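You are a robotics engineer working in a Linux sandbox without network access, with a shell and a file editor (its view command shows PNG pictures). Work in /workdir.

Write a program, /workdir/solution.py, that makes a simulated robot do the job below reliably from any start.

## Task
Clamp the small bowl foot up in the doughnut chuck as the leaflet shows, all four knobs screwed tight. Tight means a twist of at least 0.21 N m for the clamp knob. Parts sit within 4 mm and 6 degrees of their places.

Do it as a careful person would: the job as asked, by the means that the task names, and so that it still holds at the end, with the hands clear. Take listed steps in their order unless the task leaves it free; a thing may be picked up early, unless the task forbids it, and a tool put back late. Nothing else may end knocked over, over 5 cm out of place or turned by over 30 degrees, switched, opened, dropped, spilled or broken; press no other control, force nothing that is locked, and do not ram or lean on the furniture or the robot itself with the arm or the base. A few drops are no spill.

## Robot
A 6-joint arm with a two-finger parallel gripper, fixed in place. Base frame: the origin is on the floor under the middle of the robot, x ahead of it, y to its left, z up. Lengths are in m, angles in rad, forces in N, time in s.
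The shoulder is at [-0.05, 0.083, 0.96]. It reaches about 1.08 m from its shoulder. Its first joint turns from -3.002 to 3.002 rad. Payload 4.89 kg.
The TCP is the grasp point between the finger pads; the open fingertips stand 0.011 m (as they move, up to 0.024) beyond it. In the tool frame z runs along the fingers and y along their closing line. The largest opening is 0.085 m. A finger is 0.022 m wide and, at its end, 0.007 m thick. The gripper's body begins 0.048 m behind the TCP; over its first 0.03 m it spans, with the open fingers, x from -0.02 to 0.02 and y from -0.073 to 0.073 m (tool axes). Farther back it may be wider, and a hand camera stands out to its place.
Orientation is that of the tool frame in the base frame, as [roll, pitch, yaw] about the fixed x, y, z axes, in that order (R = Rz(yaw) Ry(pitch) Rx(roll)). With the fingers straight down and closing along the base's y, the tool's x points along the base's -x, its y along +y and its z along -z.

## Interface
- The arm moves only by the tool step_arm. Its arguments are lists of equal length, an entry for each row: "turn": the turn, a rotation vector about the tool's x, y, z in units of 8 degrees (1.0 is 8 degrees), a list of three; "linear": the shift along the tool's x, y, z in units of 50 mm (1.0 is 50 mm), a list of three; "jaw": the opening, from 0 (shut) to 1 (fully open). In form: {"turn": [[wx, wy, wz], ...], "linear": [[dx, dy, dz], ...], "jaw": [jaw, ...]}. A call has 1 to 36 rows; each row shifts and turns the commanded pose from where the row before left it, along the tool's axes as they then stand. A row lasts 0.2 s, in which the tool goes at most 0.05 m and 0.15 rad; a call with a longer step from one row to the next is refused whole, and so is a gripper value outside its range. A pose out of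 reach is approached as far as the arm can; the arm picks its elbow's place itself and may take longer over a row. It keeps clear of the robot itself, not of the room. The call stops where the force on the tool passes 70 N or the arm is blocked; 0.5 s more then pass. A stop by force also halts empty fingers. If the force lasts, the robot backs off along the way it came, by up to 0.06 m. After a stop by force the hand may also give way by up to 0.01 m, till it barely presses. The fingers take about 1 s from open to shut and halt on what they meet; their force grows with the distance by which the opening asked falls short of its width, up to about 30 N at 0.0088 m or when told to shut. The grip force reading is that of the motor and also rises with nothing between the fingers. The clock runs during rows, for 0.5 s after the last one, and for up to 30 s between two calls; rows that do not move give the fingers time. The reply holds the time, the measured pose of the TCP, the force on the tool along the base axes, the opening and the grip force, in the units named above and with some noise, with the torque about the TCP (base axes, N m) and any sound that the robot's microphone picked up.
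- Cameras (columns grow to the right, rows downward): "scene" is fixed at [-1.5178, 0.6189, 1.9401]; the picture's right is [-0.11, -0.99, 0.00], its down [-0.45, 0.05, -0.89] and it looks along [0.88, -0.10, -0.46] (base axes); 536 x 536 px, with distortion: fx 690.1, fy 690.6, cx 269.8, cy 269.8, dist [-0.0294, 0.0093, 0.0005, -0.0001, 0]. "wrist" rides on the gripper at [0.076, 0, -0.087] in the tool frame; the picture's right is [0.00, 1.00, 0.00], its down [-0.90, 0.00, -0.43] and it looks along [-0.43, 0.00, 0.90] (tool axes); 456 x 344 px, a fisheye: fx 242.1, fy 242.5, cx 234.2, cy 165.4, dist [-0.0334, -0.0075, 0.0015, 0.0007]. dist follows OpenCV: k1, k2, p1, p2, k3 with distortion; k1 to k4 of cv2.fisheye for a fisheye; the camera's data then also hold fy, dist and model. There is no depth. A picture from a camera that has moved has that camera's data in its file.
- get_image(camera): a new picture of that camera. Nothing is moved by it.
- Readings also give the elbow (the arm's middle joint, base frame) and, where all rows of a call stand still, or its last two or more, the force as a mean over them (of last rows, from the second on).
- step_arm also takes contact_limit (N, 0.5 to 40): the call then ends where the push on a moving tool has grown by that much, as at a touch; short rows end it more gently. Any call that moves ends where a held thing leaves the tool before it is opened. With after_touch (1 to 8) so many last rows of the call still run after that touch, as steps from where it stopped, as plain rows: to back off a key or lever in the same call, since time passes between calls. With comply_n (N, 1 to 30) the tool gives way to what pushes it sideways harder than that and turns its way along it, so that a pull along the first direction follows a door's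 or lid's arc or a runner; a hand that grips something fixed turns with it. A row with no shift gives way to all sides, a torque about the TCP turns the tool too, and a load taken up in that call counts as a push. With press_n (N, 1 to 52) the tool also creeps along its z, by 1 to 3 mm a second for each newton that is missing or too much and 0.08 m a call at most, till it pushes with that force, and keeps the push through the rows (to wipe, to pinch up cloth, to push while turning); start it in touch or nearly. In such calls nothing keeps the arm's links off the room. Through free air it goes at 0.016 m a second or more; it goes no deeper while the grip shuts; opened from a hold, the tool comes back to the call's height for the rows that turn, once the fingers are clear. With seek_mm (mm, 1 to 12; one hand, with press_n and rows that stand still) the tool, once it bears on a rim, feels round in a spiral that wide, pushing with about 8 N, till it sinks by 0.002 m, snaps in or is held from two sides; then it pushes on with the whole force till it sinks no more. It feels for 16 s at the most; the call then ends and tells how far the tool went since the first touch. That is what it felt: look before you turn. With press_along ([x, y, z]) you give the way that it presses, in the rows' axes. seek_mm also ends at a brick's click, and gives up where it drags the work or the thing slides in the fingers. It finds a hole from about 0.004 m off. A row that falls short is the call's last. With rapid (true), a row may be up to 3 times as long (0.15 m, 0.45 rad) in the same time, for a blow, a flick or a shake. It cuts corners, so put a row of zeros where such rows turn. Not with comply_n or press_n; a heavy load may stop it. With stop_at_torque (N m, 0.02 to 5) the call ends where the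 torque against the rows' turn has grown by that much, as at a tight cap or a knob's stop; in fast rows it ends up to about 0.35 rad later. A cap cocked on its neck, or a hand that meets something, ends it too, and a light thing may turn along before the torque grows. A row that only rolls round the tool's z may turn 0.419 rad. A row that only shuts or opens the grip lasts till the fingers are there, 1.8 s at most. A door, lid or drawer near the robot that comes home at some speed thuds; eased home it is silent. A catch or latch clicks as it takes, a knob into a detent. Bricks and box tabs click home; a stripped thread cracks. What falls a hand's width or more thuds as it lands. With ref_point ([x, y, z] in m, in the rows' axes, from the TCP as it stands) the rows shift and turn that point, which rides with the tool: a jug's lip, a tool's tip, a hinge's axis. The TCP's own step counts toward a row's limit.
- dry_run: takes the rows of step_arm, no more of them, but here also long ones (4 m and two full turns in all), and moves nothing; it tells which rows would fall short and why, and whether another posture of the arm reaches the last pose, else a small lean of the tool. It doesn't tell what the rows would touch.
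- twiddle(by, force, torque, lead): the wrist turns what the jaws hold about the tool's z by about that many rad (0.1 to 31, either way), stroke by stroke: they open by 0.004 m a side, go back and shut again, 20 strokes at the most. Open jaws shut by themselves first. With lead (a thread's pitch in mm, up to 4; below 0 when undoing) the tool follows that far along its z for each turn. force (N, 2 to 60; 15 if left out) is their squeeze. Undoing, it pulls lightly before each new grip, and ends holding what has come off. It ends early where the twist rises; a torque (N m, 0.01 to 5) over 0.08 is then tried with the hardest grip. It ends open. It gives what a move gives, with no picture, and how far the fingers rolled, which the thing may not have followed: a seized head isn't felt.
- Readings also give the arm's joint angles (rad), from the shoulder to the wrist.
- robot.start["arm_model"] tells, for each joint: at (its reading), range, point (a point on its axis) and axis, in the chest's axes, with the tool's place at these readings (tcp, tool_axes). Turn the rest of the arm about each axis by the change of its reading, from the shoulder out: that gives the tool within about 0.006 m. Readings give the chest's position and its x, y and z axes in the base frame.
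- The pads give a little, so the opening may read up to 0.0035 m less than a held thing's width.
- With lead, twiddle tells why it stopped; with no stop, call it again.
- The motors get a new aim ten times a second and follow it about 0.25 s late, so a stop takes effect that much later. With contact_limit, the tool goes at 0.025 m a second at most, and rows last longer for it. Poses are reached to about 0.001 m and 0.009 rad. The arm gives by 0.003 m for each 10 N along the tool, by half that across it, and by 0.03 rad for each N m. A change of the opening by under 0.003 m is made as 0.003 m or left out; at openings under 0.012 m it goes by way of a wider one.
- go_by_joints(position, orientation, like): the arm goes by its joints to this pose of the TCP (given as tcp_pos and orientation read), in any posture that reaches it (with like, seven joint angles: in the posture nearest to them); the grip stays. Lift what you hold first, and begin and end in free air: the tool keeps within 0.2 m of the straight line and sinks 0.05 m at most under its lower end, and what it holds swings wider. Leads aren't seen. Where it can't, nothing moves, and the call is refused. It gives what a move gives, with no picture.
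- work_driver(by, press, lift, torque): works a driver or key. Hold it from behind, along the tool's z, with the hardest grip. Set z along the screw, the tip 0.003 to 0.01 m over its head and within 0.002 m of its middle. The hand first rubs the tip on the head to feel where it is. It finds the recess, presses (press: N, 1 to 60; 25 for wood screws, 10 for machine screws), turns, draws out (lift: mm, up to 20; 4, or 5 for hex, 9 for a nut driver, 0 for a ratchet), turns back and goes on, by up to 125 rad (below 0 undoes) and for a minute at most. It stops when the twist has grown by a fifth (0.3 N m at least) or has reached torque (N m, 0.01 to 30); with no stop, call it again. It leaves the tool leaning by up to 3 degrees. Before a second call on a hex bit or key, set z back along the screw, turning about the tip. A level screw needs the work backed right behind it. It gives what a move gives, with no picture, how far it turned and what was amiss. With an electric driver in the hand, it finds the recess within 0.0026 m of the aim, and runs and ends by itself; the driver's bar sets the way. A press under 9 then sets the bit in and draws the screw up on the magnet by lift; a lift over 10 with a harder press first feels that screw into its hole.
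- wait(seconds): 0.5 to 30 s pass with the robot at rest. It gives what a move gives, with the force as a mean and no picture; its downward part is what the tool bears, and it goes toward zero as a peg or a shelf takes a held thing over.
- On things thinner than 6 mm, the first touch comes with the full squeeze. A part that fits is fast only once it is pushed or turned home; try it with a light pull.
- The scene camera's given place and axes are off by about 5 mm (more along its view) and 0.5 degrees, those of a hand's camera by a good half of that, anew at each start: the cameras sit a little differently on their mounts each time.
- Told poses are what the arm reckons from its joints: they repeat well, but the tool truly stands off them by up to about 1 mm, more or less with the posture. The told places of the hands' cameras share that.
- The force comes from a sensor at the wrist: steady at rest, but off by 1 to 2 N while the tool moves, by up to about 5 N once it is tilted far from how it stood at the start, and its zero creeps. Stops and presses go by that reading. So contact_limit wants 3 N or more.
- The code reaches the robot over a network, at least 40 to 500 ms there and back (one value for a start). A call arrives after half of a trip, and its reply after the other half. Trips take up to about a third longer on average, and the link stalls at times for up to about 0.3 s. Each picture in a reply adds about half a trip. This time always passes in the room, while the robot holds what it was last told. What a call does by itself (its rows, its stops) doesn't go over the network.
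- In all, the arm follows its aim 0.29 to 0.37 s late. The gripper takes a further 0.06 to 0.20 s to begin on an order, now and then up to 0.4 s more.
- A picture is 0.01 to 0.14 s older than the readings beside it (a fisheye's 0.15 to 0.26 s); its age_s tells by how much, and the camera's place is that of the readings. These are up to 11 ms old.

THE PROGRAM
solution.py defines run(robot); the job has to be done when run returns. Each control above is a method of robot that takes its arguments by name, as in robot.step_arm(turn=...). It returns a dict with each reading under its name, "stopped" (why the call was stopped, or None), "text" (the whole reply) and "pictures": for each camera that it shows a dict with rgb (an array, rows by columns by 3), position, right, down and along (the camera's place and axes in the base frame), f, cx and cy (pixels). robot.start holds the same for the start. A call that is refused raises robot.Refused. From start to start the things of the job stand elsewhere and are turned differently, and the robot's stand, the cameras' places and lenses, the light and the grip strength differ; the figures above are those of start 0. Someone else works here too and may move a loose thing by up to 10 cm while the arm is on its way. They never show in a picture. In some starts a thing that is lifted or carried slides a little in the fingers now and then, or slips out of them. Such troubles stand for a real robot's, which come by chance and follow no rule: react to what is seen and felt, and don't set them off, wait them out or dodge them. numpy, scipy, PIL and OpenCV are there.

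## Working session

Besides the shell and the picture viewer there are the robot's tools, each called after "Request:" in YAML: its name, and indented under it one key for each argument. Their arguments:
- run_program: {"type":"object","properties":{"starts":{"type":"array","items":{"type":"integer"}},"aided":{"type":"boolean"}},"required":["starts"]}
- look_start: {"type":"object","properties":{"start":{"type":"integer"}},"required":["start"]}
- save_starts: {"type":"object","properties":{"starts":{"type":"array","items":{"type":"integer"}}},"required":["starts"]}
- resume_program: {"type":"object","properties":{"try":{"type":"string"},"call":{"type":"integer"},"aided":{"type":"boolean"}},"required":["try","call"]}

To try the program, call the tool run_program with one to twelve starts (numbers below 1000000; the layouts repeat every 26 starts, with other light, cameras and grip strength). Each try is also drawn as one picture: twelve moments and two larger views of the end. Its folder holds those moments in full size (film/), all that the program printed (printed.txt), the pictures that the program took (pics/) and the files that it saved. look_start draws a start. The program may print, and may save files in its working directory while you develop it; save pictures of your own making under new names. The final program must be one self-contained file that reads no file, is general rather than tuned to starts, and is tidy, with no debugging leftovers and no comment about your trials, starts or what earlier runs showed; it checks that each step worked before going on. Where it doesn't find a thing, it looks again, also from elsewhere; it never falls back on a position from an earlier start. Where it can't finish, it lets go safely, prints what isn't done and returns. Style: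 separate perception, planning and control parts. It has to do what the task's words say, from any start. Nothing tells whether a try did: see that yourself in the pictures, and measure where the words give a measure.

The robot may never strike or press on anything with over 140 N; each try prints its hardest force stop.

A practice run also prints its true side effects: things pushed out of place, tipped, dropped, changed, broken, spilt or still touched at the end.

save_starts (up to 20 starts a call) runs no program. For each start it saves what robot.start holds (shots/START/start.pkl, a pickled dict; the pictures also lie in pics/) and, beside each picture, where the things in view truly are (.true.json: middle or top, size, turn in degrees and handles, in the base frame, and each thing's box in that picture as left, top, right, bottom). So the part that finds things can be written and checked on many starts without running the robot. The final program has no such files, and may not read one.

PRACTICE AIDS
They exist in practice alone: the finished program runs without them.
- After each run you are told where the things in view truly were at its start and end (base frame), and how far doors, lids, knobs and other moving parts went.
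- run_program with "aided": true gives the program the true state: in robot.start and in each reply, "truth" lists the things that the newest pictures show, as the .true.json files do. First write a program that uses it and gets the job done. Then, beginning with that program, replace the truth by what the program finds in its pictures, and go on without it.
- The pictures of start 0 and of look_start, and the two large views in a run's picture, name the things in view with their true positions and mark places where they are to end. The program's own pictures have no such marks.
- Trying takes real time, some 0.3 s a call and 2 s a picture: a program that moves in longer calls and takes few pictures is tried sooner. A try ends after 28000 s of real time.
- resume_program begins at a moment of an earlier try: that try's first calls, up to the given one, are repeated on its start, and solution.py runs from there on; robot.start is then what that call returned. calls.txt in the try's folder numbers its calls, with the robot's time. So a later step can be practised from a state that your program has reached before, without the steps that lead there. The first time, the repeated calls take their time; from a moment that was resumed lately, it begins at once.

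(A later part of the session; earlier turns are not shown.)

```bash
cd /workdir && cat src/30_kin.py src/32_space.py src/34_plan.py
```

```text
# -------------------------------------------------------------------- planning

class Kinematics:
    """The arm's elbow-up posture for a tool pose, from the arm model that the robot gives."""

    def __init__(self, start):
        model = start["arm_model"]
        points = np.array(model["point"]) + start["chest position"]
        forward, left = heading(np.array([0, np.pi / 2]) + model["at"][0])
        plane = points @ np.array([forward, UP]).T
        self.shoulder = at_height(points[0], points[1, 2])
        self.upper_arm = np.linalg.norm(plane[3] - plane[1])
        self.forearm = np.linalg.norm(plane[4] - plane[3])
        self.forearm_side, self.wrist_side = (points[[4, 5]] - points[0]) @ left
        hand_axis, wrist_axis = np.array(model["axis"][6]), np.array(model["axis"][5])
        self.wrist_link = abs((points[6] - points[5]) @ wrist_axis)
        self.hand_link = (np.array(model["tcp"]) + start["chest position"] - points[5]) @ hand_axis
        self.elbow_range = (model["range"][3][0] + 0.25, model["range"][3][1] - 0.1)
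        self.roll_limit = model["range"][6][1] - 0.06

    def swing(self, pose):
        """Angle of the first joint."""
        out = pose.p - self.hand_link * pose.R[:, 2] - self.shoulder
        return bearing(out) - np.arcsin(min(self.wrist_side / np.hypot(out[0], out[1]), 1.0))

    def balls(self, pose):
        """Centres and radii of balls that cover forearm and wrist; None if out of reach."""
        hand_axis, swing = pose.R[:, 2], self.swing(pose)
        left = heading(swing + np.pi / 2)
        wrist_axis = np.cross(hand_axis, left)
        if np.linalg.norm(wrist_axis) < 0.35:
            return None
        wrist_axis = unit(wrist_axis)
        roll = np.arctan2(pose.R[:, 1] @ wrist_axis, pose.R[:, 1] @ np.cross(wrist_axis, hand_axis))
        outer = pose.p - self.hand_link * hand_axis
        middle = outer - self.wrist_link * wrist_axis
        inner = middle - (self.wrist_side - self.forearm_side) * left
        root = self.shoulder + self.forearm_side * left
        span = np.linalg.norm(inner - root)
        bend = (span ** 2 - self.upper_arm ** 2 - self.forearm ** 2) / (2 * self.upper_arm * self.forearm)
        if not np.cos(self.elbow_range[1]) < bend < np.cos(self.elbow_range[0]) or abs(roll) > self.roll_limit:
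            return None
        along = (span ** 2 + self.upper_arm ** 2 - self.forearm ** 2) / (2 * span)
        line = unit(inner - root)
        elbow = root + along * line + np.sqrt(self.upper_arm ** 2 - along ** 2) * np.cross(line, left)
        centres = [elbow, (elbow + inner) / 2, (elbow + 3 * inner) / 4, inner - 0.02 * left, middle, outer,
                   outer + 0.06 * hand_axis]
        return np.array(centres), np.array([0.08, 0.05, 0.05, 0.055, 0.06, 0.06, 0.048])

    def within_reach(self, pose):
        """The pose, drawn toward the shoulder as far as is needed to reach it with ease."""
        inward = unit(at_height(self.shoulder - pose.p, 0.0))
        for pull in np.arange(0, 0.3, 0.01):
            if self.balls(pose.shifted((pull - 0.02) * inward)):
                return pose.shifted(pull * inward)
        raise Trouble("the arm can't reach where it has to look from")

    def between(self, start, end, step=0.028):
        """Poses from start (left out) straight to end, eased in and out; the hand rolls the way its joint can."""
        swing = self.swing(start)
        first = swing + wrap(start.yaw - swing)
        swing += wrap(self.swing(end) - swing)
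        spin = swing + wrap(end.yaw - swing) - first
        tilt = turn_vector((turn(UP * spin) @ start.R).T @ end.R)
        count = int(np.ceil(max(np.linalg.norm(end.p - start.p) / step, (abs(spin) + np.linalg.norm(tilt)) / 0.09, 1)))
        return [Pose(start.p + part * (end.p - start.p), turn(UP * spin * part) @ start.R @ turn(tilt * part))
                for part in (1 - np.cos(np.arange(1, count + 1) / count * np.pi)) / 2]

    def through(self, corners, step=0.028):
        """Poses from the first of these corners (left out) through the others."""
        return [pose for start, end in zip(corners, corners[1:]) if not end.near(start, 0.0002, 0.001)
                for pose in self.between(start, end, step)]


@lru_cache
def hand_points(gap):
    """Points on the hand in the tool frame, the margin to keep round each, and which lie behind the pads."""
    points = [circle(0.039, -back, 20)[0] for back in (0.1, 0.117, 0.134, 0.15)]
    plug = np.array([(-0.053, -0.018, -0.115), (-0.02, 0.018, -0.083)])
    for low, high in [*hand_boxes(gap), plug]:
        spacing = 0.008 if high[2] > -0.01 else 0.016
        marks = [np.linspace(a, b, int(np.ceil((b - a) / spacing - 0.01)) + 1) for a, b in zip(low, high)]
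        box = np.array(list(product(*marks)))
        points.append(box[np.any((box == low) | (box == high), axis=1)])
    points = np.concatenate(points)
    behind = points[:, 2] < finger_reach(gap) - 0.037
    camera = np.array([[0.08, 0, -0.097], [0.055, 0, -0.122]])
    return np.concatenate([points, camera]), np.r_[behind * 0.002, 0.02, 0.022], np.r_[behind, True, True]


def cylinders_of(thing, margin):
    """Rows of (middle, axis, radius, half height, bore) that cover a part."""
    rows, kind = [], thing.kind
    for (below, low), (above, high) in zip(kind.profile, kind.profile[1:]):
        cuts = np.linspace(0, 1, int(abs(above - below) / 0.005) + 2) if high > low else []
        for first, last in zip(cuts, cuts[1:]):
            radius = max(below + first * (above - below), below + last * (above - below))
            middle = thing.frame.to_base(UP * (low + (first + last) / 2 * (high - low)))
            bore = kind.bore - margin if kind.bore > 0.01 else -1.0
            rows.append([*middle, *thing.frame.R[:, 2], radius + margin, (last - first) * (high - low) / 2 + margin, bore])
    return rows


def post(foot, radius, height):
    return [*(foot + UP * height / 2), *UP, radius, height / 2, -1.0]


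def cylinder_distance(points, cylinders):
    middles, axes, (radius, half, bore) = cylinders[:, :3], cylinders[:, 3:6], cylinders[:, 6:].T
    along = points @ axes.T - np.sum(middles * axes, 1)
    square = np.sum(points ** 2, 1)[:, None] - 2 * points @ middles.T + np.sum(middles ** 2, 1)
    out = np.sqrt(np.maximum(square - along ** 2, 0))
    out, along = np.maximum(out - radius, bore - out), np.abs(along) - half
    return np.min(np.hypot(np.maximum(out, 0), np.maximum(along, 0)) + np.minimum(np.maximum(out, along), 0), axis=1)


class Space:
    """What the arm has to keep clear of."""

    CARD_HEIGHT, CARD_LEAN = 0.31, np.radians(22)

    def __init__(self, kinematics, bench, chuck, seated=(), loose=(), clutter=()):
        self.kinematics, self.bench = kinematics, bench
        rows = [post(chuck.p - UP * (CHUCK_THICKNESS + 0.001), CHUCK_RADIUS + 0.001, CHUCK_THICKNESS + 0.001),
                post(at_height(chuck.p, BENCH_Z), 0.045, CHUCK_Z - BENCH_Z), post(chuck.p, 0.005, PIN_HEIGHT)]
        rows += [post(foot, STUD_RADIUS + 0.001, STUD_HEIGHT) for foot in chuck.to_base(STUDS)]
        rows += [row for thing in seated for row in cylinders_of(thing, 0.0005)]
        rows += [row for thing in loose for row in cylinders_of(thing, 0.002)]
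        self.cylinders = np.array(rows + [post(*piece) for piece in clutter])

    def distance(self, points):
        """From each point to the nearest obstacle, the bench top aside."""
        x, y, z = self.bench.frame.to_tool(points).T
        (_, right), (back, left) = self.bench.low, self.bench.high
        distances = [cylinder_distance(points, self.cylinders), back - x, y - right, left + 0.1 - y]
        for foot, right, left in self.bench.cards:
            face = (foot - x) * np.cos(self.CARD_LEAN) + z * np.sin(self.CARD_LEAN)
            beyond = np.stack([face, np.maximum(right - y, y - left), z - self.CARD_HEIGHT])
            distances.append(np.linalg.norm(np.maximum(beyond, 0), axis=0) + np.minimum(beyond.max(0), 0) - 0.003)
        return np.min(distances, 0)

    def room(self, pose, gap, load=None, target=None):
        """Least clearance of arm, hand and load (points in the tool frame); -1 where the pose is out of reach.

        `target` (cylinders) is a part that only the finger pads may come near.
        """
        balls = self.kinematics.balls(pose)
        if balls is None:
            return -1.0
        points, margins, behind = hand_points(round(gap, 3))
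        points = pose.to_base(points)
        room = np.inf if target is None else np.min(cylinder_distance(points[behind], target) - margins[behind]) + 0.006
        points, margins = np.concatenate([points, balls[0]]), np.r_[margins, balls[1]]
        above = np.min(points[:, 2] - margins) - BENCH_Z
        if above < 0.0005:
            return above - 0.003
        if load is not None:
            room = min(room, self.distance(pose.to_base(load)).min())
        return min(room, np.min(self.distance(points) - margins))

    def least_room(self, poses, gap, enough, **options):
        """Least room over some poses; it stops counting once that is under `enough`."""
        room = np.inf
        for pose in poses:
            room = min(room, self.room(pose, gap, **options))
            if room < enough:
                break
        return room

    def route(self, start, end, gap, load=None):
        """Corners of a clear way from one pose to another, level above the loose parts."""
        if end.near(start, 0.012, 0.1):
            return [start, end]
        hanging = np.concatenate([hand_points(round(gap, 3))[0], np.zeros((0, 3)) if load is None else load])
        lowest = BENCH_Z + 0.085 - min(np.min(hanging @ pose.R[2]) for pose in (start, end))
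        level = max(start.p[2], end.p[2], lowest)
        ends = [(pose, self.room(pose, gap, load)) for pose in (start, end)]

        def over(pose, rise, pull=(0, 0)):
            """Above a pose, drawn by these parts of the way toward the front of the chuck (across, along)."""
            place = self.bench.frame.to_tool(pose.p)
            place[:2] += np.multiply(pull, [-0.08, 0.05] - place[:2])
            return Pose(at_height(self.bench.frame.to_base(place), level + rise), pose.R)

        def clear(pose, margin):
            needed = min([margin] + [room - 0.002 + 4 * margin * np.linalg.norm(pose.p - near.p) for near, room in ends])
            return self.room(pose, gap, load) > needed

        pulls = ((0, 0), (0.3, 0.3), (0.6, 0), (0.6, 0.6), (1, 1))
        ways = [[start, *[over(start, rise)] * steep, over(start, rise, first),
                 over(end, rise, last), *[over(end, rise)] * steep, end]
                for rise, first, last, steep in product((0, 0.04, 0.09, 0.16), pulls, pulls, (1, 0))]
        ways.sort(key=lambda way: np.linalg.norm(np.diff([pose.p for pose in way], axis=0), axis=1).sum() - 0.2 * len(way))
        for margin, way in product((0.02, 0.006, 0.001), ways):
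            if all(clear(pose, margin) for pose in self.kinematics.through(way, 0.02)):
                return way
        raise Trouble("no clear way for the arm")


@dataclass(frozen=True)
class Hold:
    """How a part is held and seated; heights are measured from its underside."""
    width: float        # gap between the fingers on it
    tips: float         # height that the fingertips go down to
    offset: float = 0.0     # from its axis to the middle of the wall that is gripped
    lean: float = 0.0       # most that the hand may lean while seating it
    drop: float = 0.0       # left for it to fall, where the inner finger meets the part below
    ease: float = 0.0       # by which the hand rises before it lets go
    spare: float = 0.012    # by which the fingers open to let go
    along: float = 0.0      # where the fingertips go on its axis when it lies on its side


HOLDS = {BLOCK: Hold(0.032, 0.030, lean=0.45),
         PAD: Hold(0.019, 0.003, offset=0.0575, drop=0.019, ease=0.004, spare=0.007),
         BOWL: Hold(0.044, 0.048, lean=0.45),
         COLLAR: Hold(0.023, 0.003, offset=0.0325, drop=0.011, ease=0.0005, spare=0.007),
         SLEEVE: Hold(0.019, 0.040, lean=1.0, along=0.036),
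         RING: Hold(0.060, 0.003, offset=0.0625, spare=0.0045),
         KNOB: Hold(0.0315, 0.004, along=0.0105)}
SPINS = np.arange(24) * np.pi / 12
LEANS = np.radians([0, 12, 24, 35, 45, 54])
ROOMY, OPENING = 0.010, 0.012


def flipped(thing):
    """The frame of the same body, seen as standing on its other end."""
    return thing.frame @ Pose(UP * thing.kind.height, np.diag([1.0, -1.0, -1.0]))


def grips(thing, lean):
    """Tool poses that close on a part, leaning by so much; each with the frame that the part is then held by."""
    kind, hold = thing.kind, HOLDS[thing.kind]
    reach, sink = finger_reach(hold.width), 0.011 * np.sin(lean)

    def tips_at(point, yaw, swing, aside=0.0):
        hand = Pose.hand(point, yaw, swing)
        return hand.shifted(-hand.R @ [aside, 0, reach])

    if abs(np.cos(thing.tilt)) < 0.7:
        for frame in [thing.frame, flipped(thing)] if kind is SLEEVE else [thing.frame] * (kind is KNOB):
            point = frame.to_base(UP * hold.along) + UP * max(-0.003, 0.002 + sink - kind.radius)
            for way in (1, -1):
                yield tips_at(point, bearing(-way * frame.R[:, 2]), way * lean), frame
        return
    upright = thing.tilt < np.pi / 2
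    base = thing.frame if upright else flipped(thing)
    tips = hold.tips if upright or kind is not KNOB else 0.002
    for yaw, way, side in product(SPINS, (1, -1) if lean else (1,), (1, -1) if hold.offset else (0,)):
        if kind is SLEEVE:
            contacts = [(aside, tips) for aside in ((-0.004 * way,) if lean else (0, 0.004, -0.004))]
        else:
            aside, lowest = 0.006 * min(lean / 0.6, 1), max(tips - sink, 0.0012) if hold.offset else tips
            contacts = [(way * aside, lowest + sink - aside * np.sin(lean))]
        for aside, height in contacts:
            point = side * hold.offset * heading(yaw + np.pi / 2) + UP * height
            yield base @ tips_at(point, yaw, way * lean, aside), thing.frame if kind in (BLOCK, BOWL, KNOB) else base


@dataclass
class Pick:
    """A way to take a part: from `hover` to `grip`, then through the `exits`; `goals` are frames it may go to."""
    thing: Thing
    frame: Pose
    hover: Pose
    grip: Pose
    exits: list
    cost: float
    lean: float = 0.0
    goals: tuple = ()
    seats_it: bool = False

    @property
    def gap(self):
        return HOLDS[self.thing.kind].width + OPENING


class Planner:
    """Chooses grips, places to put things, and places to look from.

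    `least` is the room that the hand must have beyond the margins of the obstacles;
    grips near the `failed` ones are shunned.
    """

    def __init__(self, kinematics, scene):
        self.kinematics, self.scene = kinematics, scene
        self.failed, self.least = [], 0.001

    def space(self, without=None):
        scene = self.scene
        return Space(self.kinematics, scene.bench, scene.chuck, scene.seated,
                     [thing for thing in scene.loose if thing is not without], scene.clutter)

    def space_at_step(self, kind, without):
        """The space as it will be when the parts before this kind are seated."""
        scene, earlier = self.scene, PARTS[:PARTS.index(kind)]
        seated = [Thing(other, standing(seat)) for other in earlier for seat in scene.free_seats(other)]
        loose = [thing for thing in scene.loose if thing.kind not in earlier and thing is not without]
        return Space(self.kinematics, scene.bench, scene.chuck, scene.seated + seated, loose, scene.clutter)

    def seat_frames(self, kind):
        seats, yaw = self.scene.free_seats(kind), bearing(self.scene.chuck.R[:, 0])
        return [standing(seat, yaw + spin) for seat in seats for spin in (SPINS[::6] if kind is RING else SPINS)]

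    @staticmethod
    def entry(kind, goal):
        """How far above a goal a part is brought before it is lowered by feel."""
        on_chuck = goal.p[2] > CHUCK_Z - 0.005
        return CHUCK_Z + STUD_HEIGHT + 0.015 - goal.p[2] if on_chuck else 0.03

    def best_goal(self, space, kind, held, goals, first_will_do=False):
        """Of the frames that a held part may go to, the one with room and with the hand least turned."""
        hold, in_hand = HOLDS[kind], held.inverse()
        awkwardness = [0.002 * abs(wrap((goal @ in_hand).yaw - self.scene.bench.yaw)) for goal in goals]
        best, best_score = None, -np.inf
        for index in np.argsort(awkwardness):
            if ROOMY - awkwardness[index] <= best_score:
                break
            goal, tool = goals[index], goals[index] @ in_hand
            if tool.R[2, 2] > -0.5:
                continue
            low = hold.drop + 0.012 if hold.offset and goal.p[2] > CHUCK_Z - 0.005 else 0.0
            poses = [tool.shifted(UP * rise) for rise in np.linspace(low, self.entry(kind, goal), 5)]
            room = space.least_room(poses, hold.width + hold.spare, self.least)
            if room >= self.least and min(room, ROOMY) - awkwardness[index] > best_score:
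                best, best_score = goal, min(room, ROOMY) - awkwardness[index]
                if first_will_do:
                    break
        return best

    def ways_out(self, space, thing):
        """Shifts (a little up, aside, up) by which a part comes out freely, the shortest first."""
        points, away = thing.surface(), bearing(thing.middle - self.scene.chuck.p)
        needed = min(space.distance(points).min() - 0.001, 0.004)
        directions = heading(np.array([away, bearing(self.kinematics.shoulder - thing.middle), away + 0.7, away - 0.7]))
        ways = []
        for slide in [0 * UP] + [length * direction for length in (0.02, 0.04, 0.07) for direction in directions]:
            for lift in (0.02, 0.012, 0.005, 0.0005) if len(ways) < 5 else ():
                corners = np.cumsum([0 * UP, lift * UP, slide, (0.07 - lift) * UP], axis=0)
                shifts = [start + part * (end - start) for start, end in zip(corners, corners[1:])
                          for part in np.linspace(0, 1, 7)[1:]]
                if all(space.distance(points + shift).min() > needed for shift in shifts):
                    ways.append(corners[1:])
                    break
        return ways

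    @staticmethod
    def lean_cost(lean):
        return 0.015 * lean + 0.02 * lean ** 2

    def pick_with(self, space, thing, grip, frame, ways):
        """The pick that uses this grip, without goals as yet; None where the hand has no room."""
        width, target = HOLDS[thing.kind].width, np.array(cylinders_of(thing, 0.0))
        backing = [grip.shifted(-back * grip.R[:, 2]) for back in (0, 0.015, 0.035, 0.07)]
        room = space.least_room(backing, width + OPENING, self.least, target=target)
        for way in ways if room >= self.least else ():
            exits = [grip.shifted(shift) for shift in way]
            if space.least_room([grip] + exits, width, self.least) >= self.least:
                eye = backing[-1].to_base([0.076, 0, -0.087])
                hidden = 1 - np.mean(in_sight(thing.surface(), eye, self.scene.screens()))
                cost = (0.002 * abs(wrap(grip.yaw - self.scene.bench.yaw)) - min(room, ROOMY) + 0.01 * hidden
                        + self.lean_cost(angle_between(grip.R[:, 2], -UP))
                        + 0.008 * sum(grip.near(failed, 0.03, 0.4) for failed in self.failed))
                return Pick(thing, frame, backing[-1], grip, exits, cost)
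        return None

    def plan(self, space, thing, leans, goals, seats_it):
        """The best pick of a part after which it can be put at one of the goals."""
        ways, best = self.ways_out(space, thing), None
        for lean in leans if ways else ():
            picks = [self.pick_with(space, thing, grip, frame, ways) for grip, frame in grips(thing, lean)]
            for pick in sorted(filter(None, picks), key=lambda pick: pick.cost)[:6]:
                if best and pick.cost >= best.cost:
                    break
                if self.best_goal(space, thing.kind, pick.grip.inverse() @ pick.frame, goals, first_will_do=True):
                    best = replace(pick, lean=lean, goals=goals, seats_it=seats_it)
            if best and best.cost < self.lean_cost(lean + 0.2) - 0.8 * ROOMY:
                break
        return best

    def plan_seating(self, thing, space=None):
        """A pick after which the part can go straight onto the chuck."""
        kind = thing.kind
        if thing.tilt > np.pi / 4 and kind in (BLOCK, BOWL, KNOB):
            return None
        leans = LEANS[3:] if abs(np.cos(thing.tilt)) < 0.7 else LEANS[LEANS <= HOLDS[kind].lean]
        return self.plan(space or self.space(thing), thing, leans, self.seat_frames(kind), True)

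    def plan_shift(self, thing):
        """A pick that brings a part to a free spot, upright or at least a quarter turn nearer to that."""
        kind, space = thing.kind, self.space(thing)
        tipped = thing.tilt > np.pi / 4 and (kind is KNOB or abs(np.cos(thing.tilt)) < 0.7)
        for spot in self.free_spots(space, kind, thing.middle, thing):
            frame = standing(spot)
            if tipped and thing.tilt > 0.75 * np.pi:
                frame = Pose(spot + UP * (kind.radius - 0.001), turn([0, np.pi / 2, 0]))
            goals = [Pose(frame.p, turn(UP * spin) @ frame.R) for spin in SPINS]
            pick = self.plan(space, thing, LEANS[3:] if tipped else LEANS, goals, False)
            if pick:
                return pick
        return None

    def next_pick(self, kind):
        """The best way to get on with the parts of this kind."""
        for self.least, plan in product((0.001, -0.002), (self.plan_seating, self.plan_shift)):
            picks = [pick for pick in map(plan, self.scene.loose_of(kind)) if pick]
            if picks:
                return min(picks, key=lambda pick: pick.cost)
        raise Trouble(f"the hand has no room to take the {kind.name}")

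    def early_shift(self):
        """A pick that moves a small part away from the chuck, if it could not be taken there in its turn."""
        for self.least, thing in product((0.001, -0.002), self.scene.loose_of(KNOB) + self.scene.loose_of(SLEEVE)):
            if apart(thing.middle, self.scene.chuck.p) < 0.2:
                pick = not self.plan_seating(thing, self.space_at_step(thing.kind, thing)) and self.plan_shift(thing)
                if pick:
                    return pick
        return None

    def adjusted(self, pick):
        """The same pick for the part's newest place; None if it has gone or the hand has no room any more."""
        thing, space = pick.thing, self.space(pick.thing)
        near = [(grip, frame) for grip, frame in grips(thing, pick.lean) if grip.near(pick.grip, 0.015, 0.15)]
        if thing not in self.scene.loose or not near:
            return None
        grip, frame = min(near, key=lambda choice: np.linalg.norm(choice[0].p - pick.grip.p))
        self.least -= 0.001
        fresh = self.pick_with(space, thing, grip, frame, self.ways_out(space, thing))
        return fresh and replace(fresh, lean=pick.lean, goals=pick.goals, seats_it=pick.seats_it)

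    def free_spots(self, space, kind, near, without=None, count=3):
        """A few places on the bench where a part stands free and can be taken for seating."""
        grid = Grid(self.scene.chuck.p, 0.3, 0.7, 0.015, self.scene.bench.yaw)
        points = grid.points(BENCH_Z).reshape(-1, 3)
        later = self.space_at_step(kind, without)
        around = np.min([where.distance(points + UP * z) for where in (space, later) for z in (0.005, 0.045)], 0)
        around, edge = around - kind.radius, self.scene.bench.room_at(points) - kind.radius
        score = (np.minimum(around, 0.05) + 0.5 * np.minimum(edge, 0.08) - 0.08 * np.linalg.norm(points - near, axis=1)
                 - np.maximum(np.linalg.norm(points - self.kinematics.shoulder, axis=1) - 0.85, 0))
        score[(around < 0.008) | (edge < 0.015)] = -np.inf
        for _ in range(15):
            spot = points[score.argmax()]
            if score.max() == -np.inf or count == 0:
                return
            score[np.linalg.norm(points - spot, axis=1) < 0.05] = -np.inf
            if self.plan(later, Thing(kind, standing(spot)), LEANS[:1], self.seat_frames(kind), True):
                count -= 1
                yield spot

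    def viewpoint(self, camera, points, weights, height=1.0):
        """The free pose from which a camera like this view's shows most of these points."""
        space, bench = self.space(), self.scene.bench
        focus = points[weights.argmax()]
        places = Grid(focus, 0.16, 0.24, 0.08, bench.yaw).points(height).reshape(-1, 3)
        places = places[bench.frame.to_tool(places)[:, 0] < 0.13]
        choices = product(places, (0, 0.8, -0.8, 1.6, -1.6), (0, 0.3))
        poses = [Pose.hand(place, bench.yaw + yaw, lean) for place, yaw, lean in choices]
        gains = np.array([weights @ camera.shows_well(points, pose) * (1 - 0.04 * abs(wrap(pose.yaw - bench.yaw)))
                          for pose in poses])
        for index in np.argsort(-gains):
            if gains[index] > 0 and space.room(poses[index], camera.gap) > 0.02:
                return poses[index]
        return None
```

```bash
cd /workdir && cat src/40_arm.py src/50_job.py
```

```text
# --------------------------------------------------------------------- control

class Arm:
    """Moves the tool; keeps track of the pose last commanded and of whether the fingers hold something."""

    OPEN, ROWS = 0.085, 36

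    def __init__(self, robot, kinematics):
        self.robot, self.kinematics = robot, kinematics
        self.mount, self.held_width = np.zeros(6), 0.0
        self._read(robot.start)
        self.aim, self.jaw = self.pose, min(self.gap / self.OPEN, 1.0)

    def _read(self, reply):
        self.pose = Pose(np.array(reply["tcp_pos"]), Rotation.from_euler("xyz", reply["orientation"]).as_matrix())
        self.gap, self.stopped = reply["finger_gap"], reply["stopped"] or ""

    def _rows(self, poses, **options):
        turns, shifts, last = [], [], self.aim
        for pose in poses:
            turns.append((turn_vector(last.R.T @ pose.R) / np.radians(8)).tolist())
            shifts.append((last.to_tool(pose.p) / 0.05).tolist())
            last = pose
        self._read(self.robot.step_arm(turn=turns, linear=shifts, jaw=[self.jaw] * len(poses), **options))
        self.aim = self.pose if self.stopped else last
        if self.held_width and (self.gap < self.held_width / 3 or "left the tool" in self.stopped):
            self.held_width = 0.0
            raise Slipped("the part left the fingers")

    def _follow(self, poses):
        """Through these poses in free air, and at rest in the last."""
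        poses = poses + [poses[-1]] * 2
        for first in range(0, len(poses), self.ROWS):
            self._rows(poses[first:first + self.ROWS])
            if self.stopped:
                raise Trouble(f"the arm was {self.stopped}")
        # In free air the tool stands within one motor step of what was commanded.
        shift, twist = self.pose.p - self.aim.p, turn_vector(self.pose.R @ self.aim.R.T)
        self.aim = Pose(self.pose.p - np.clip(shift, -0.0007, 0.0007),
                        turn(twist - np.clip(twist, -0.006, 0.006)) @ self.aim.R)

    def travel(self, *corners, step=0.028):
        for way in (corners, corners[-1:]):
            self._follow(self.kinematics.through([self.aim, *way], step) or [self.aim])
            if self.pose.near(corners[-1], 0.003, 0.03):
                return
        raise Trouble("the arm fell short of its pose")

    def align(self, pose, point):
        """Goes to a near pose, and trims till this point of the tool frame stands plumb over its place."""
        self.travel(pose, step=0.01)
        for _ in range(3):
            miss = at_height(pose.to_base(point) - self.pose.to_base(point), 0.0)
            if np.linalg.norm(miss) < 0.0006:
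                return
            self._follow([self.aim.shifted(0.7 * miss)])

    def feel(self, shift, limit=4.0):
        """Straight along `shift` till the tool touches something; True if it did."""
        start, count = self.aim, int(np.clip(np.ceil(np.linalg.norm(shift) / 0.004), 1, self.ROWS))
        self._rows([start.shifted(shift * (row + 1) / count) for row in range(count)], contact_limit=limit)
        if "row's line" in self.stopped:
            self.aim = start.shifted(unit(shift) * (unit(shift) @ (self.pose.p - start.p)))
        return bool(self.stopped)

    def creep(self, place, limit):
        """Straight to a place where there may be little room; a touch on the way is a trouble."""
        if np.linalg.norm(place - self.aim.p) > 0.0004 and self.feel(place - self.aim.p, limit):
            raise Trouble("the hand touched something on its way")

    def reach_for(self, place):
        """Like `creep`, but the fingertips may brush what the part stands on at the very end."""
        way = place - self.aim.p
        if self.feel(way, 6):
            if np.linalg.norm(place - self.pose.p) > 0.003:
                raise Trouble("the hand touched something on its way")
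            self._follow([self.aim.shifted(-0.001 * unit(way))])

    def seek(self):
        """Presses down lightly and feels round for the hole or peg that the held part should meet."""
        self._rows([self.aim] * 2, press_n=8, seek_mm=4, press_along=(-UP @ self.aim.R).tolist())
        self.aim = self.pose

    def open_to(self, gap):
        self.held_width, self.jaw = 0.0, min(gap / self.OPEN, 1.0)
        if abs(self.gap - gap) > 0.001:
            self._rows([self.aim] * 3)

    def shut_on(self, width):
        self.jaw = 0.0
        self._rows([self.aim] * 3)
        if not -0.005 < self.gap - width < 0.003:
            raise Trouble(f"the fingers shut to {self.gap * 1000:.0f} mm instead of {width * 1000:.0f} mm")
        self.held_width = self.gap

    def screw(self, angle, torque, lead):
        """Turns what is between the fingers; returns the angle rolled and whether the torque was reached."""
        reply = self.robot.twiddle(by=angle, force=15, torque=torque, lead=lead * 1000)
        self._read(reply)
        self.aim, self.held_width, self.jaw = self.pose, 0.0, min(self.gap / self.OPEN, 1.0)
        if "shut on nothing" in reply["text"]:
            raise Slipped("the knob left the fingers")
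        return abs(reply.get("fingers rolled", 0.0)), "rose to the torque" in reply["text"]

    def look(self):
        picture = self.robot.get_image(camera="wrist")["pictures"]["wrist"]
        return View(picture, self.mount, self.pose, self.gap)


# --------------------------------------------------------------------- the job

class Job:
    """Takes the leaflet's steps in their order, checks each, and mends what goes wrong."""

    TORQUE, LEAD, THREAD = 0.32, 0.00125, 0.008

    def __init__(self, robot):
        self.start, self.kinematics = robot.start, Kinematics(robot.start)
        self.arm = Arm(robot, self.kinematics)
        self.scene = self.planner = self.camera = None
        self.load, self.last_seen = None, None

    def do(self):
        self.survey()
        self.persist(self.clear_chuck_side)
        for kind in PARTS:
            self.persist(lambda: self.seat_all(kind))
        self.persist(self.check_knobs)
        self.stand_clear()

    def persist(self, step, tries=10):
        for left in reversed(range(tries)):
            try:
                return step()
            except Trouble as trouble:
                if not left:
                    raise
                print(f"Trying again: {trouble}.")
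                self.free_hand()

    # Looking

    def look(self):
        view = self.arm.look()
        view.screens = self.scene.screens()
        return view

    def sight_chuck(self):
        """Rough place of the chuck, from the first pictures or from turning the hand where it stands."""
        arm, home = self.arm, self.arm.pose
        views = [View(self.start["pictures"]["scene"]), View(self.start["pictures"]["wrist"], arm.mount, home, arm.gap)]
        for swerve in (0, 0.9, -0.9, None):
            tinted = [(view, bench_tint(view)) for view in views]
            middle, score = max([spot_chuck(*pair) for pair in tinted if pair[1] is not None] + [(None, 0.0)],
                                key=lambda found: found[1])
            if score > 0.3:
                return middle
            if swerve is not None:
                arm.travel(Pose.hand(home.p, bearing(home.p) + swerve, 0.3))
                views = [arm.look()]
        raise Trouble("the chuck is nowhere in sight")

    def survey(self):
        """Measures chuck and bench from several sides, and notes all that stands on the bench."""
        arm, middle = self.arm, self.sight_chuck()
        arm.open_to(arm.OPEN)
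        arm.travel(Pose.hand(at_height(middle - 0.12 * heading(bearing(middle)), 1.1), bearing(middle)))
        first = arm.look()
        green = bench_tint(first)
        if green is None:
            raise Trouble("no bench in view")
        middle = spot_chuck(first, green)[0]
        yaw = bench_facing(first, green, middle)
        around, views = standing(at_height(middle, 0.0), yaw), []
        for place, swerve in (((0, -0.2, 1.0), 0), ((0.01, -0.02, 0.96), -1.2), ((0.03, 0, 0.94), 0),
                              ((0.01, 0.02, 0.96), 1.2), ((0, 0.2, 1.0), 0), ((0, 0.45, 1.0), 0)):
            arm.travel(self.kinematics.within_reach(Pose.hand(around.to_base(place), yaw + swerve)))
            views.append(arm.look())
        chuck = measure_chuck(views[:5], middle, green)
        self.scene = Scene(PartFinder(green), measure_bench([first, *views[::2], views[-1]], green, chuck.p, yaw), chuck)
        self.planner, self.camera = Planner(self.kinematics, self.scene), views[-1]
        for view in views:
            view.screens = self.scene.screens()
        self.scene.update(views)
        self.scene.note_clutter(views)

    def search(self, kinds):
        """Looks from new places, first round where a part was last seen, till none of these kinds is missing."""
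        scene, unseen = self.scene, None
        for _ in range(14):
            missing = [kind for kind in scene.missing() if kind in kinds]
            if not missing:
                return
            if unseen is None:
                points = scene.bench_points() + UP * max(kind.height for kind in missing)
                unseen = np.full(len(points), 0.1)
                if self.last_seen is not None:
                    unseen += np.exp(-np.sum((points - self.last_seen)[:, :2] ** 2, 1) / 0.15 ** 2)
            pose = self.planner.viewpoint(self.camera, points, unseen)
            if pose is None:
                break
            self.go(pose)
            self.arm.open_to(self.arm.OPEN)
            view = self.look()
            scene.update([view])
            unseen *= np.where(view.shows_well(points), 0.05, 0.9)
        raise Trouble("not found: " + ", ".join(kind.name for kind in missing))

    # Moving parts

    def go(self, pose):
        load = self.load and self.load.surface()
        self.arm.travel(*self.planner.space().route(self.arm.aim, pose, self.arm.gap, load)[1:])

    def take(self, pick):
        """Looks at the part once more, grips it and lifts it clear."""
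        arm, kind = self.arm, pick.thing.kind
        self.last_seen = pick.thing.middle
        self.go(pick.hover)
        arm.open_to(pick.gap)
        self.scene.update([self.look()], pick.thing.middle)
        pick = self.planner.adjusted(pick)
        if pick is None:
            raise Trouble(f"the {kind.name} is not where it was, or something has come in its way")
        arm.travel(pick.hover, step=0.01)
        try:
            arm.reach_for(pick.grip.p)
            arm.shut_on(HOLDS[kind].width)
        except Trouble:
            self.planner.failed.append(pick.grip)
            arm.open_to(pick.gap)
            arm.travel(pick.hover, step=0.012)
            raise
        finally:
            self.scene.loose.remove(pick.thing)
        self.load = Thing(kind, arm.pose.inverse() @ pick.frame)
        for pose in pick.exits[:-1]:
            arm.creep(pose.p, 15)
        arm.travel(pick.exits[-1], step=0.02)
        self.check_load()

    def check_load(self):
        """Measures anew how the part lies in the fingers."""
        match = self.scene.finder.fit_held(self.look(), self.load)
        if match.good:
            self.load = Thing(self.load.kind, self.arm.pose.inverse() @ match.thing.frame)

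    def height_over(self, goal):
        return (self.arm.pose @ self.load.frame).p[2] - goal.p[2]

    def hover_over(self, goal, rise):
        self.arm.align((goal @ self.load.frame.inverse()).shifted(UP * rise), self.load.frame.p)

    def lower(self, goal, enough):
        """Lowers the part by feel; True if it came to rest no more than `enough` over the goal."""
        for limit in (4, 6):
            touched = self.arm.feel(-UP * (self.height_over(goal) + 0.005), limit)
            if self.height_over(goal) < enough:
                return touched or self.arm.feel(-UP * 0.008)
        return False

    def bring(self, goals):
        """Carries the part to over the best of these frames, and returns that frame."""
        kind, held = self.load.kind, self.load.frame
        goal = self.planner.best_goal(self.planner.space(), kind, held, goals)
        if goal is None:
            raise Trouble(f"the hand has no room to put the {kind.name} down")
        self.go((goal @ held.inverse()).shifted(UP * self.planner.entry(kind, goal)))
        return goal

    def let_go(self, goal):
        arm, kind, hold = self.arm, self.load.kind, HOLDS[self.load.kind]
        rise = self.planner.entry(kind, goal) - self.height_over(goal)
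        if goal.p[2] > CHUCK_Z - 0.005:
            arm.creep(arm.aim.p + hold.ease * UP, 15)
        self.load, self.last_seen = None, goal.p
        arm.open_to(hold.width + hold.spare)
        arm.creep(arm.aim.p + rise * UP, 10)

    def set_down(self, goals):
        """Puts the part on the bench."""
        kind, goal = self.load.kind, self.bring(goals)
        if not self.lower(goal, 0.008):
            self.arm.creep(self.arm.aim.p + 0.02 * UP, 15)
            raise Trouble(f"the {kind.name} did not come down on the bench")
        self.let_go(goal)
        self.scene.loose.append(Thing(kind, goal))

    def free_hand(self):
        """After a trouble: whatever is still in the fingers goes back on the bench."""
        if self.load and self.arm.held_width:
            kind, place = self.load.kind, self.arm.pose.to_base(self.load.middle)
            for spot in self.planner.free_spots(self.planner.space(), kind, place):
                try:
                    return self.set_down([standing(spot, spin) for spin in SPINS])
                except Slipped:
                    break
                except Trouble as trouble:
                    print(f"Trying elsewhere: {trouble}.")
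            else:
                raise Trouble(f"no place to put the {kind.name} down")
        if self.load:
            self.last_seen, self.load = self.arm.pose.to_base(self.load.middle), None

    # The leaflet's steps

    def clear_chuck_side(self):
        """Small parts that the growing stack would shut in are moved out beforehand."""
        for _ in range(8):
            self.search(PARTS)
            pick = self.planner.early_shift()
            if pick is None:
                return
            self.take(pick)
            self.set_down(pick.goals)

    def seat_all(self, kind):
        shifts = 0
        while self.scene.free_seats(kind):
            self.search([kind])
            pick = self.planner.next_pick(kind)
            shifts += not pick.seats_it
            if shifts > 8:
                raise Trouble(f"the {kind.name} can't be brought to where it can be taken")
            self.take(pick)
            if pick.seats_it:
                self.seat(self.bring(pick.goals))
            else:
                self.set_down(pick.goals)

    def seat(self, goal):
        """Fits the held part onto its seat, which it hangs over, and checks the result."""
        kind = self.load.kind
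        entry = self.planner.entry(kind, goal)
        for attempt in range(4):
            self.check_load()
            self.hover_over(goal, entry)
            if self.insert(goal):
                break
            self.arm.creep(self.arm.aim.p + UP * (entry - self.height_over(goal)), 15)
        else:
            raise Trouble(f"the {kind.name} does not go onto its seat")
        if kind is KNOB:
            self.load, self.last_seen = None, goal.p
            self.tighten(goal.p, self.THREAD)
        else:
            self.let_go(goal)
        self.scene.seated.append(self.confirm(Thing(kind, goal)))

    def insert(self, goal):
        """Lowers the part onto its seat, feeling round if it lands on a pin or stud; True if it went on."""
        arm, kind = self.arm, self.load.kind
        for second in (False, True):
            if kind is KNOB:
                self.lower(goal, self.THREAD + 0.004)
                if arm.feel(UP * 0.005, 5):
                    return True
            elif self.lower(goal, HOLDS[kind].drop + 0.006):
                return True
            if second or kind not in (BLOCK, SLEEVE, KNOB):
                return False
            arm.seek()

    def tighten(self, seat, rise):
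        """Screws down the knob between the fingers, which stands so far over its seat."""
        arm, tool_z = self.arm, seat[2] + HOLDS[KNOB].tips + finger_reach(HOLDS[KNOB].width)
        for _ in range(6):
            rolled, tight = arm.screw(20, self.TORQUE, self.LEAD)
            rise = max(rise - rolled * self.LEAD / (2 * np.pi), 0.0)
            if tight:
                break
            arm.align(Pose.hand(at_height(seat, tool_z + rise), arm.pose.yaw), np.zeros(3))
        arm.creep(arm.aim.p + 0.03 * UP, 10)
        if not tight:
            raise Trouble("the knob does not get tight")

    def confirm(self, thing):
        """The part as a picture shows it on its seat."""
        if thing.kind not in (BLOCK, SLEEVE):
            match = self.scene.finder.fit_free([self.look()], thing)
        return thing

    def check_knobs(self):
        """Once all are on, each knob is tried again, crosswise."""
        hold, yaw = HOLDS[KNOB], self.scene.bench.yaw
        for seat in self.scene.chuck.to_base(SEATS[KNOB])[[0, 2, 1, 3]]:
            grip = Pose.hand(seat + UP * (hold.tips + finger_reach(hold.width)), yaw)
            self.go(grip.shifted(0.03 * UP))
            self.arm.creep(grip.p, 6)
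            self.tighten(seat, 0.0)

    def stand_clear(self):
        bench = self.scene.bench
        self.go(Pose.hand(bench.frame.to_base([-0.12, 0.1, 0.32]), bench.yaw))

    def left_to_do(self):
        kinds = [kind for kind in PARTS if self.scene is None or self.scene.free_seats(kind)]
        return ", ".join(kind.name for kind in kinds) or "the last check of the knobs"


def run(robot):
    job = Job(robot)
    try:
        job.do()
        print("Done: the bowl is clamped and all four knobs are tight.")
    except (Trouble, robot.Refused) as trouble:
        print(f"Stopped: {trouble}. Not done: {job.left_to_do()}.")
```

```bash
cd /workdir && cat dev/hook.py dev/drop.py dev/common.py dev/build.py dev/t21.py dev/t22.py dev/m3.py; ls runs | tail -40; df -h . | tail -1
```

```text
import pickle, sys, time
np.set_printoptions(precision=4, suppress=True, linewidth=250)
_run, _LOG, _SHOTS, _S = run, [], [], {}
_WORD = {BLOCK: 'block', PAD: 'pad', BOWL: 'bowl', COLLAR: 'collar', SLEEVE: 'stop sleeve', RING: 'clamp ring', KNOB: 'clamp knob'}
def _log(*a): _LOG.append('%3d %6.1f ' % (_S['n'], _S['t']) + ' '.join(str(x) for x in a))
def _pk(t): return (PARTS.index(t.kind), t.frame.p, t.frame.R)
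class _R:
    def __init__(s, r): s.r, s.start, s.Refused = r, r.start, r.Refused
    def __getattr__(s, name):
        def f(**k):
            rep = getattr(s.r, name)(**k); _S['n'] += 1; _S['t'] = rep.get('time_s', _S['t']); _S['rep'] = rep
            if name != 'get_image':
                o = {a: b for a, b in k.items() if a not in ('turn', 'linear', 'jaw', 'press_along')}
                _log('  ', name[:4], len(k.get('jaw', [])), o or '', np.array(rep['tcp_pos']), 'gap %.4f' % rep['finger_gap'], 'F', np.round(rep['ft_force'], 1), (rep['stopped'] or '')[8:75],
                     ('M %s ' % rep['moment'] + ' '.join(rep['text'].split('elbow')[-1][28:260].split())) if name == 'twiddle' or 'seek_mm' in k else '', rep.get('sound', ''), rep.get('sounds', ''))
            return rep
        return f
def _truth(kind, p):
    T = [t for t in _S.get('truth') or [] if _WORD[kind] in t['name']]
    if not T: return ''
    t = min(T, key=lambda t: np.linalg.norm(p - t['centre']))
    return 'fit-true %s tilt %s yaw %s' % (np.round((p - t['centre']) * 1000, 1), t['tilt'], t['yaw'])
def _wrap(cls, name, after=None, before=None):
    f = getattr(cls, name)
    def g(s, *a, **k):
        if before: before(s, *a)
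        r = f(s, *a, **k)
        if after: after(s, r, *a)
        return r
    setattr(cls, name, g)
def _shot(s, v):
    rep = _S['rep']; _S['truth'] = rep.get('truth'); pic = dict(rep['pictures']['wrist']); pic['rgb'] = cv2.imencode('.png', pic['rgb'])[1]
    fr = sys._getframe(2); tag = fr.f_code.co_name if fr.f_code.co_name != 'look' else fr.f_back.f_code.co_name
    j = _S['job']
    _SHOTS.append(dict(n=_S['n'], tag=tag, pic=pic, p=s.pose.p, R=s.pose.R, gap=s.gap, truth=rep.get('truth'), load=j.load and _pk(j.load),
                       seated=j.scene and [_pk(t) for t in j.scene.seated], loose=j.scene and [_pk(t) for t in j.scene.loose]))
    _log('LOOK', len(_SHOTS) - 1, tag)
_wrap(Arm, 'look', _shot)
def _m(m): return 'hits %d share %.2f tilt %.1f yaw %.1f %s' % (m.hits, m.share, np.degrees(m.thing.tilt), np.degrees(bearing(m.thing.frame.R[:, 0])), _truth(m.thing.kind, m.thing.middle))
_wrap(PartFinder, 'fit_held', lambda s, m, v, load: _log('HELD', load.kind.name, 'moved', np.round((v.tool.to_tool(m.thing.middle) - load.middle) * 1000, 1), _m(m)))
_wrap(PartFinder, 'fit_free', lambda s, m, v, t: _log('SEATED', t.kind.name, 'off', np.round((m.thing.middle - t.middle) * 1000, 1), _m(m)))
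_wrap(Job, 'take', before=lambda s, p: _log('TAKE', p.thing.kind.name, np.round(s.scene.bench.frame.to_tool(p.thing.middle), 3), 'tilt %.0f lean %.0f yaw %.0f seats %s cost %.4f' % (np.degrees(p.thing.tilt), np.degrees(p.lean), np.degrees(wrap(p.grip.yaw - s.scene.bench.yaw)), p.seats_it, p.cost)))
_wrap(Planner, 'adjusted', lambda s, r, p: _log('ADJ', r and np.round((r.grip.p - p.grip.p) * 1000, 1), _truth(p.thing.kind, p.thing.middle)))
_wrap(Job, 'lower', lambda s, r, g, e: _log('LOWER', r, '%.1f mm' % (1000 * s.height_over(g))))
_wrap(Job, 'survey', lambda s, r: _log('SURVEY', s.scene.chuck.p, s.arm.mount, 'missing', [k.name for k in s.scene.missing()]))
_print = print
def print(*a):
    _log('PRINT', *a); _print('[%d]' % _S['n'], *a)
def run(robot):
    _S.update(n=0, t=0); init = Job.__init__
    def init2(s, r): init(s, r); _S['job'] = s
    Job.__init__ = init2; t0 = time.process_time()
    try: _run(_R(robot))
    finally:
        j = _S['job']; sc = j.scene
        _print('calls', _S['n'], 'pics', len(_SHOTS), 'cpu %.0f' % (time.process_time() - t0))
        open('log.txt', 'w').write('\n'.join(_LOG) + '\n')
        pickle.dump(dict(shots=_SHOTS, mount=j.arm.mount, model={k: robot.start[k] for k in ('arm_model', 'chest position')},
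                         scene=sc and dict(green=sc.finder.bench, chuck=(sc.chuck.p, sc.chuck.R), bench=(sc.bench.frame.p, sc.bench.frame.R, sc.bench.low, sc.bench.high, sc.bench.cards), clutter=sc.clutter)), open('shots.pkl', 'wb'))

_INJ = dict(at=None)
_rng = np.random.default_rng(int(abs(np.sum(0))))
def _inject_rows(s, poses, **o):
    if _INJ['at'] is not None and s.held_width and not o:
        last = s.aim; jaws = []; hit = False
        for k, p in enumerate(poses):
            _INJ['at'] -= np.linalg.norm(p.p - last.p); last = p
            if _INJ['at'] < 0:
                poses = poses[:k + 4]; turns, shifts, last = [], [], s.aim
                for pose in poses:
                    turns.append((turn_vector(last.R.T @ pose.R) / np.radians(8)).tolist()); shifts.append((last.to_tool(pose.p) / 0.05).tolist()); last = pose
                jaws = [0.0] * k + [min((s.held_width + 0.015) / 0.085, 1)] * (len(poses) - k)
                s._read(s.robot.step_arm(turn=turns, linear=shifts, jaw=jaws)); s.aim = s.pose
                s.jaw = jaws[-1]; s.held_width = 0; _INJ['at'] = None; _rows0(s, [s.aim] * 4)
                _log('INJECTED'); raise Slipped('injected slip')
    return _rows0(s, poses, **o)
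_rows0 = Arm._rows; Arm._rows = _inject_rows
import sys,glob,pickle,json,time
sys.path.insert(0,'/workdir/dev')
import build
exec(compile(build.source(),'src','exec'),globals())
np.set_printoptions(precision=4,suppress=True,linewidth=200)
RUNS=sorted(glob.glob('/workdir/runs/00[89]_*')+glob.glob('/workdir/runs/010_*'),key=lambda r:int(r.split('start')[-1])%26)
def load(r):
    d=pickle.load(open(r+'/shots.pkl','rb')); m=np.zeros(6)
    d['views']=[View(s['pic'],m,Pose(s['p'],s['R']),s['gap']) for s in d['shots']]; d['mount']=m
    d['V']={}
    for s,v in zip(d['shots'],d['views']): d['V'].setdefault(s['tag'],v); v.tag=s['tag']
    d['start']=int(r.split('start')[-1]); return d
def save(name,im,sc=1):
    im=np.clip(im,0,255).astype(np.uint8)
    if sc!=1: im=cv2.resize(im,None,fx=sc,fy=sc,interpolation=cv2.INTER_CUBIC)
    cv2.imwrite('/workdir/view/'+name+'.png',im[...,::-1] if im.ndim==3 else im)
def tile(L,n):
    L=list(L)
    while len(L)%n:L.append(np.zeros_like(L[0]))
    return np.vstack([np.hstack(L[i:i+n]) for i in range(0,len(L),n)])
def loadc(r):
    d=load(r); c=pickle.load(open('/workdir/dev/calib.pkl','rb'))[r]; d['mount'][:]=c[:6]; d['frame']=standing(c[6:9],c[9]); d['bench']=bench_tint(d['V']['first']); return d
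def truth_of(d,n): return [np.array(t['centre']) for t in d['truth'] if n in t['name'].split() and ('stop' in t['name'] or n!='sleeve') and ('clamp' in t['name'] or n not in('knob','ring'))]
def crop(v,P,h=40,sc=5):
    c=v.project(P); M=np.array([[-sc,0,sc*(c[0]+h)],[0,-sc,sc*(c[1]+h)]],float)
    return cv2.warpAffine(v.rgb,M,(int(2*h*sc),int(2*h*sc)),flags=cv2.INTER_CUBIC)
NAMES={BLOCK:'block',PAD:'pad',BOWL:'bowl',COLLAR:'collar',SLEEVE:'sleeve',RING:'ring',KNOB:'knob'}
KIN=Kinematics(pickle.load(open('/workdir/shots/0/start.pkl','rb')))
def scene_of(d,truth=True):
    b=d['bench']; V=[d['V'][k] for k in ('s0','s1','s2','s3','s4')]
    S=Scene(PartFinder(b),measure_bench(V+[d['V']['first']],b,d['frame'].p,d['yaw']),d['frame'])
    for v in V: v.screens=S.screens()
    S.update(V)
    for k in PARTS:
        for t in truth_of(d,NAMES[k]):
            if all(apart(t,q.middle)>.01 for q in S.loose_of(k)): S.loose.append(Thing(k,standing(at_height(t,.74))))
    S.note_clutter(V); return S
def loadrun(r):
    d=pickle.load(open(glob.glob('/workdir/runs/'+r+'*')[0]+'/shots.pkl','rb')); c=d['scene']; B=c['bench']
    th=lambda t:t and Thing(PARTS[t[0]],Pose(t[1],t[2]))
    d['finder']=PartFinder(c['green'])
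    def scene(i):
        s=d['shots'][i]; S=Scene(d['finder'],Bench(Pose(B[0],B[1]),*B[2:]),Pose(*c['chuck'])); S.clutter=c['clutter']
        S.seated=[th(t) for t in s['seated'] or []]; S.loose=[th(t) for t in s['loose'] or []]; return S
    def view(i):
        s=d['shots'][i]; pic=dict(s['pic']); pic['rgb']=cv2.imdecode(pic['rgb'],1)
        v=View(pic,d['mount'],Pose(s['p'],s['R']),s['gap']); v.screens=scene(i).screens(); v.tag=s['tag']; v.load=th(s['load']); v.truth=s['truth']; return v
    d['view']=view; d['sc']=scene; return d
def overlay(v,P,found,h=60,sc=4,frame=None):
    im=np.ascontiguousarray(np.clip(crop(v,P,h,sc)*1.3,0,255).astype(np.uint8)); c=v.project(P)
    for e in found:
        for q in e.spots: cv2.circle(im,tuple(int(x) for x in sc*(c+h-q)),1,(0,255,0),-1)
        if frame is not None and len(e.points):
            for q in v.project(frame.to_base(e.points)): cv2.circle(im,tuple(int(x) for x in sc*(c+h-q)),1,(255,255,0),-1)
    return im
import glob,sys
def source(extra=()):
    return ''.join(open(f).read() for f in sorted(glob.glob('/workdir/src/*.py'))+list(extra))
if __name__=='__main__':
    open('/workdir/solution.py','w').write(source(sys.argv[1:]))
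exec(open('/workdir/dev/common.py').read())
import re
WORD={BLOCK:'block',PAD:'pad',BOWL:'bowl',COLLAR:'collar',SLEEVE:'stop sleeve',RING:'clamp ring',KNOB:'clamp knob'}
def cases(kinds=PARTS):
    for r in sorted(glob.glob('/workdir/runs/024_*')):
        d=loadrun(r.split('/')[-1]); S=d['shots']
        drops=[l for l in open(r+'/log.txt') if ' DROP ' in l]
        idx=[i for i,s in enumerate(S) if s['tag']=='_dropview' and S[i-1]['tag']!='_dropview']; fallen=[]
        base=[c for c in d['sc'](0).clutter if c[2]==min(5*(c[1]-0.004),0.16) or abs(c[2]-min(5*(c[1]-0.004),0.16))<1e-6]
        for i,l in zip(idx,drops):
            kind=[k for k in PARTS if k.name in l][0]; J=[i]
            while J[-1]+1<len(S) and S[J[-1]+1]['tag']=='_dropview': J.append(J[-1]+1)
            sc=d['sc'](i); sc.clutter=list(base)
            T=[t for j in J for t in S[j]['truth']]
            new=[t for t in T if WORD[kind] in t['name'] and t['centre'][2]>.7 and all(np.linalg.norm(q.middle-t['centre'])>0.006 for q in sc.loose+sc.seated)]
            new=list({tuple(np.round(t['centre'],2)):t for t in new}.values())
            fresh=[t for t in new if all(np.linalg.norm(np.subtract(t['centre'],f))>.01 for f in fallen)]; fallen+=[t['centre'] for t in new]
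            if kind in kinds and fresh: yield r[-2:],i,kind,sc,[d['view'](j) for j in J],fresh[0],new
if __name__=='__main__':
  kinds=[k for k in PARTS if k.name.split()[-1] in sys.argv[1:]]; L=[]
  for r,i,kind,sc,V,t,new in cases(kinds):
    t0=time.time(); c=np.array(t['centre'])
    if kind is SLEEVE and abs(t['tilt']-90)>70: continue
    ld=[min([apart(p,c) for p in leads(kind,v,sc)]+[9]) for v in V]; nl=len(leads(kind,V[0],sc))
    m=Traces(kind,V,sc,c+[0.015,-0.01,0]).part(); tt=min(new,key=lambda q:np.linalg.norm(m.thing.middle-q['centre']))
    tilt=np.degrees(m.thing.tilt); e=(m.thing.middle-tt['centre'])*1000; dt=abs(tilt-tt['tilt']); dt=min(dt,abs(180-tilt-tt['tilt'])) if kind in SYMMETRIC else dt
    bad=np.linalg.norm(e)>5 or dt>8
    if bad or m.share<.6 or m.fill<.5: print(r,i,kind.name[-6:],'z%.0f'%((c[2]-.74)*1000),'L',nl,int(sum(x<.1 for x in ld)),'hits',m.hits,'%.2f fill %.2f'%(m.share,m.fill),'err',np.round(e).astype(int),'tilt %.0f/%d'%(tilt,tt['tilt']),'%.0fs'%(time.time()-t0),'BAD'*int(bad))
__name__='x'; exec(open('/workdir/dev/t21.py').read())
want={tuple(a.split(':')) for a in sys.argv[1:]}; L=[]
for r,i,kind,sc,V,t,new in cases():
    if (r,str(i)) not in want: continue
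    c=np.array(t['centre']); m=find_fallen(kind,V,sc,c+[0.015,-0.01,0]); print(r,i,t['size'],t['tilt'])
    for v in (V*2)[:4]:
        h=22 if kind is KNOB else 36
        L.append(overlay(v,c,sc.finder.edges(v,kind,m.thing.frame,2),h,220/2/h)[:220,:220])
save('a',tile([cv2.resize(x,(220,220)) for x in L],8))
exec(open('/workdir/dev/common.py').read())
d=loadrun(sys.argv[1]); n=int(sys.argv[2]); sc=float(sys.argv[3]); L=[]
for i,s in enumerate(d['shots']):
    if s['tag'] in sys.argv[4:] or str(i) in sys.argv[4:]:
        im=np.ascontiguousarray(cv2.imdecode(s['pic']['rgb'],1)[::-1,::-1]); im=cv2.resize(im,None,fx=sc,fy=sc,interpolation=cv2.INTER_CUBIC if sc>1 else cv2.INTER_AREA)
        cv2.putText(im,'%d %s'%(i,s['tag']),(5,15),0,.5,(0,255,255),1); L.append(im)
save('a',tile(L,n)); c=d['scene']; print(c['green'],c['bench'][2:],np.degrees(bearing(c['bench'][1][:,0])),c['chuck'][0],len(c['clutter']))
010_start43
010_start44
010_start45
010_start46
010_start47
010_start48
010_start49
010_start50
010_start51
011_start22
012_start22
013_start22
014_start22
015_start22
016_start22
017_start22
018_start22
019_start22
020_start22
021_start22
022_start52
022_start53
022_start54
022_start55
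023_start56
023_start57
023_start58
023_start59
023_start60
023_start61
023_start62
023_start63
024_start64
024_start65
024_start66
024_start67
024_start68
024_start69
024_start70
024_start71
/dev/vda        252G  2.7G   79G   4% /
```

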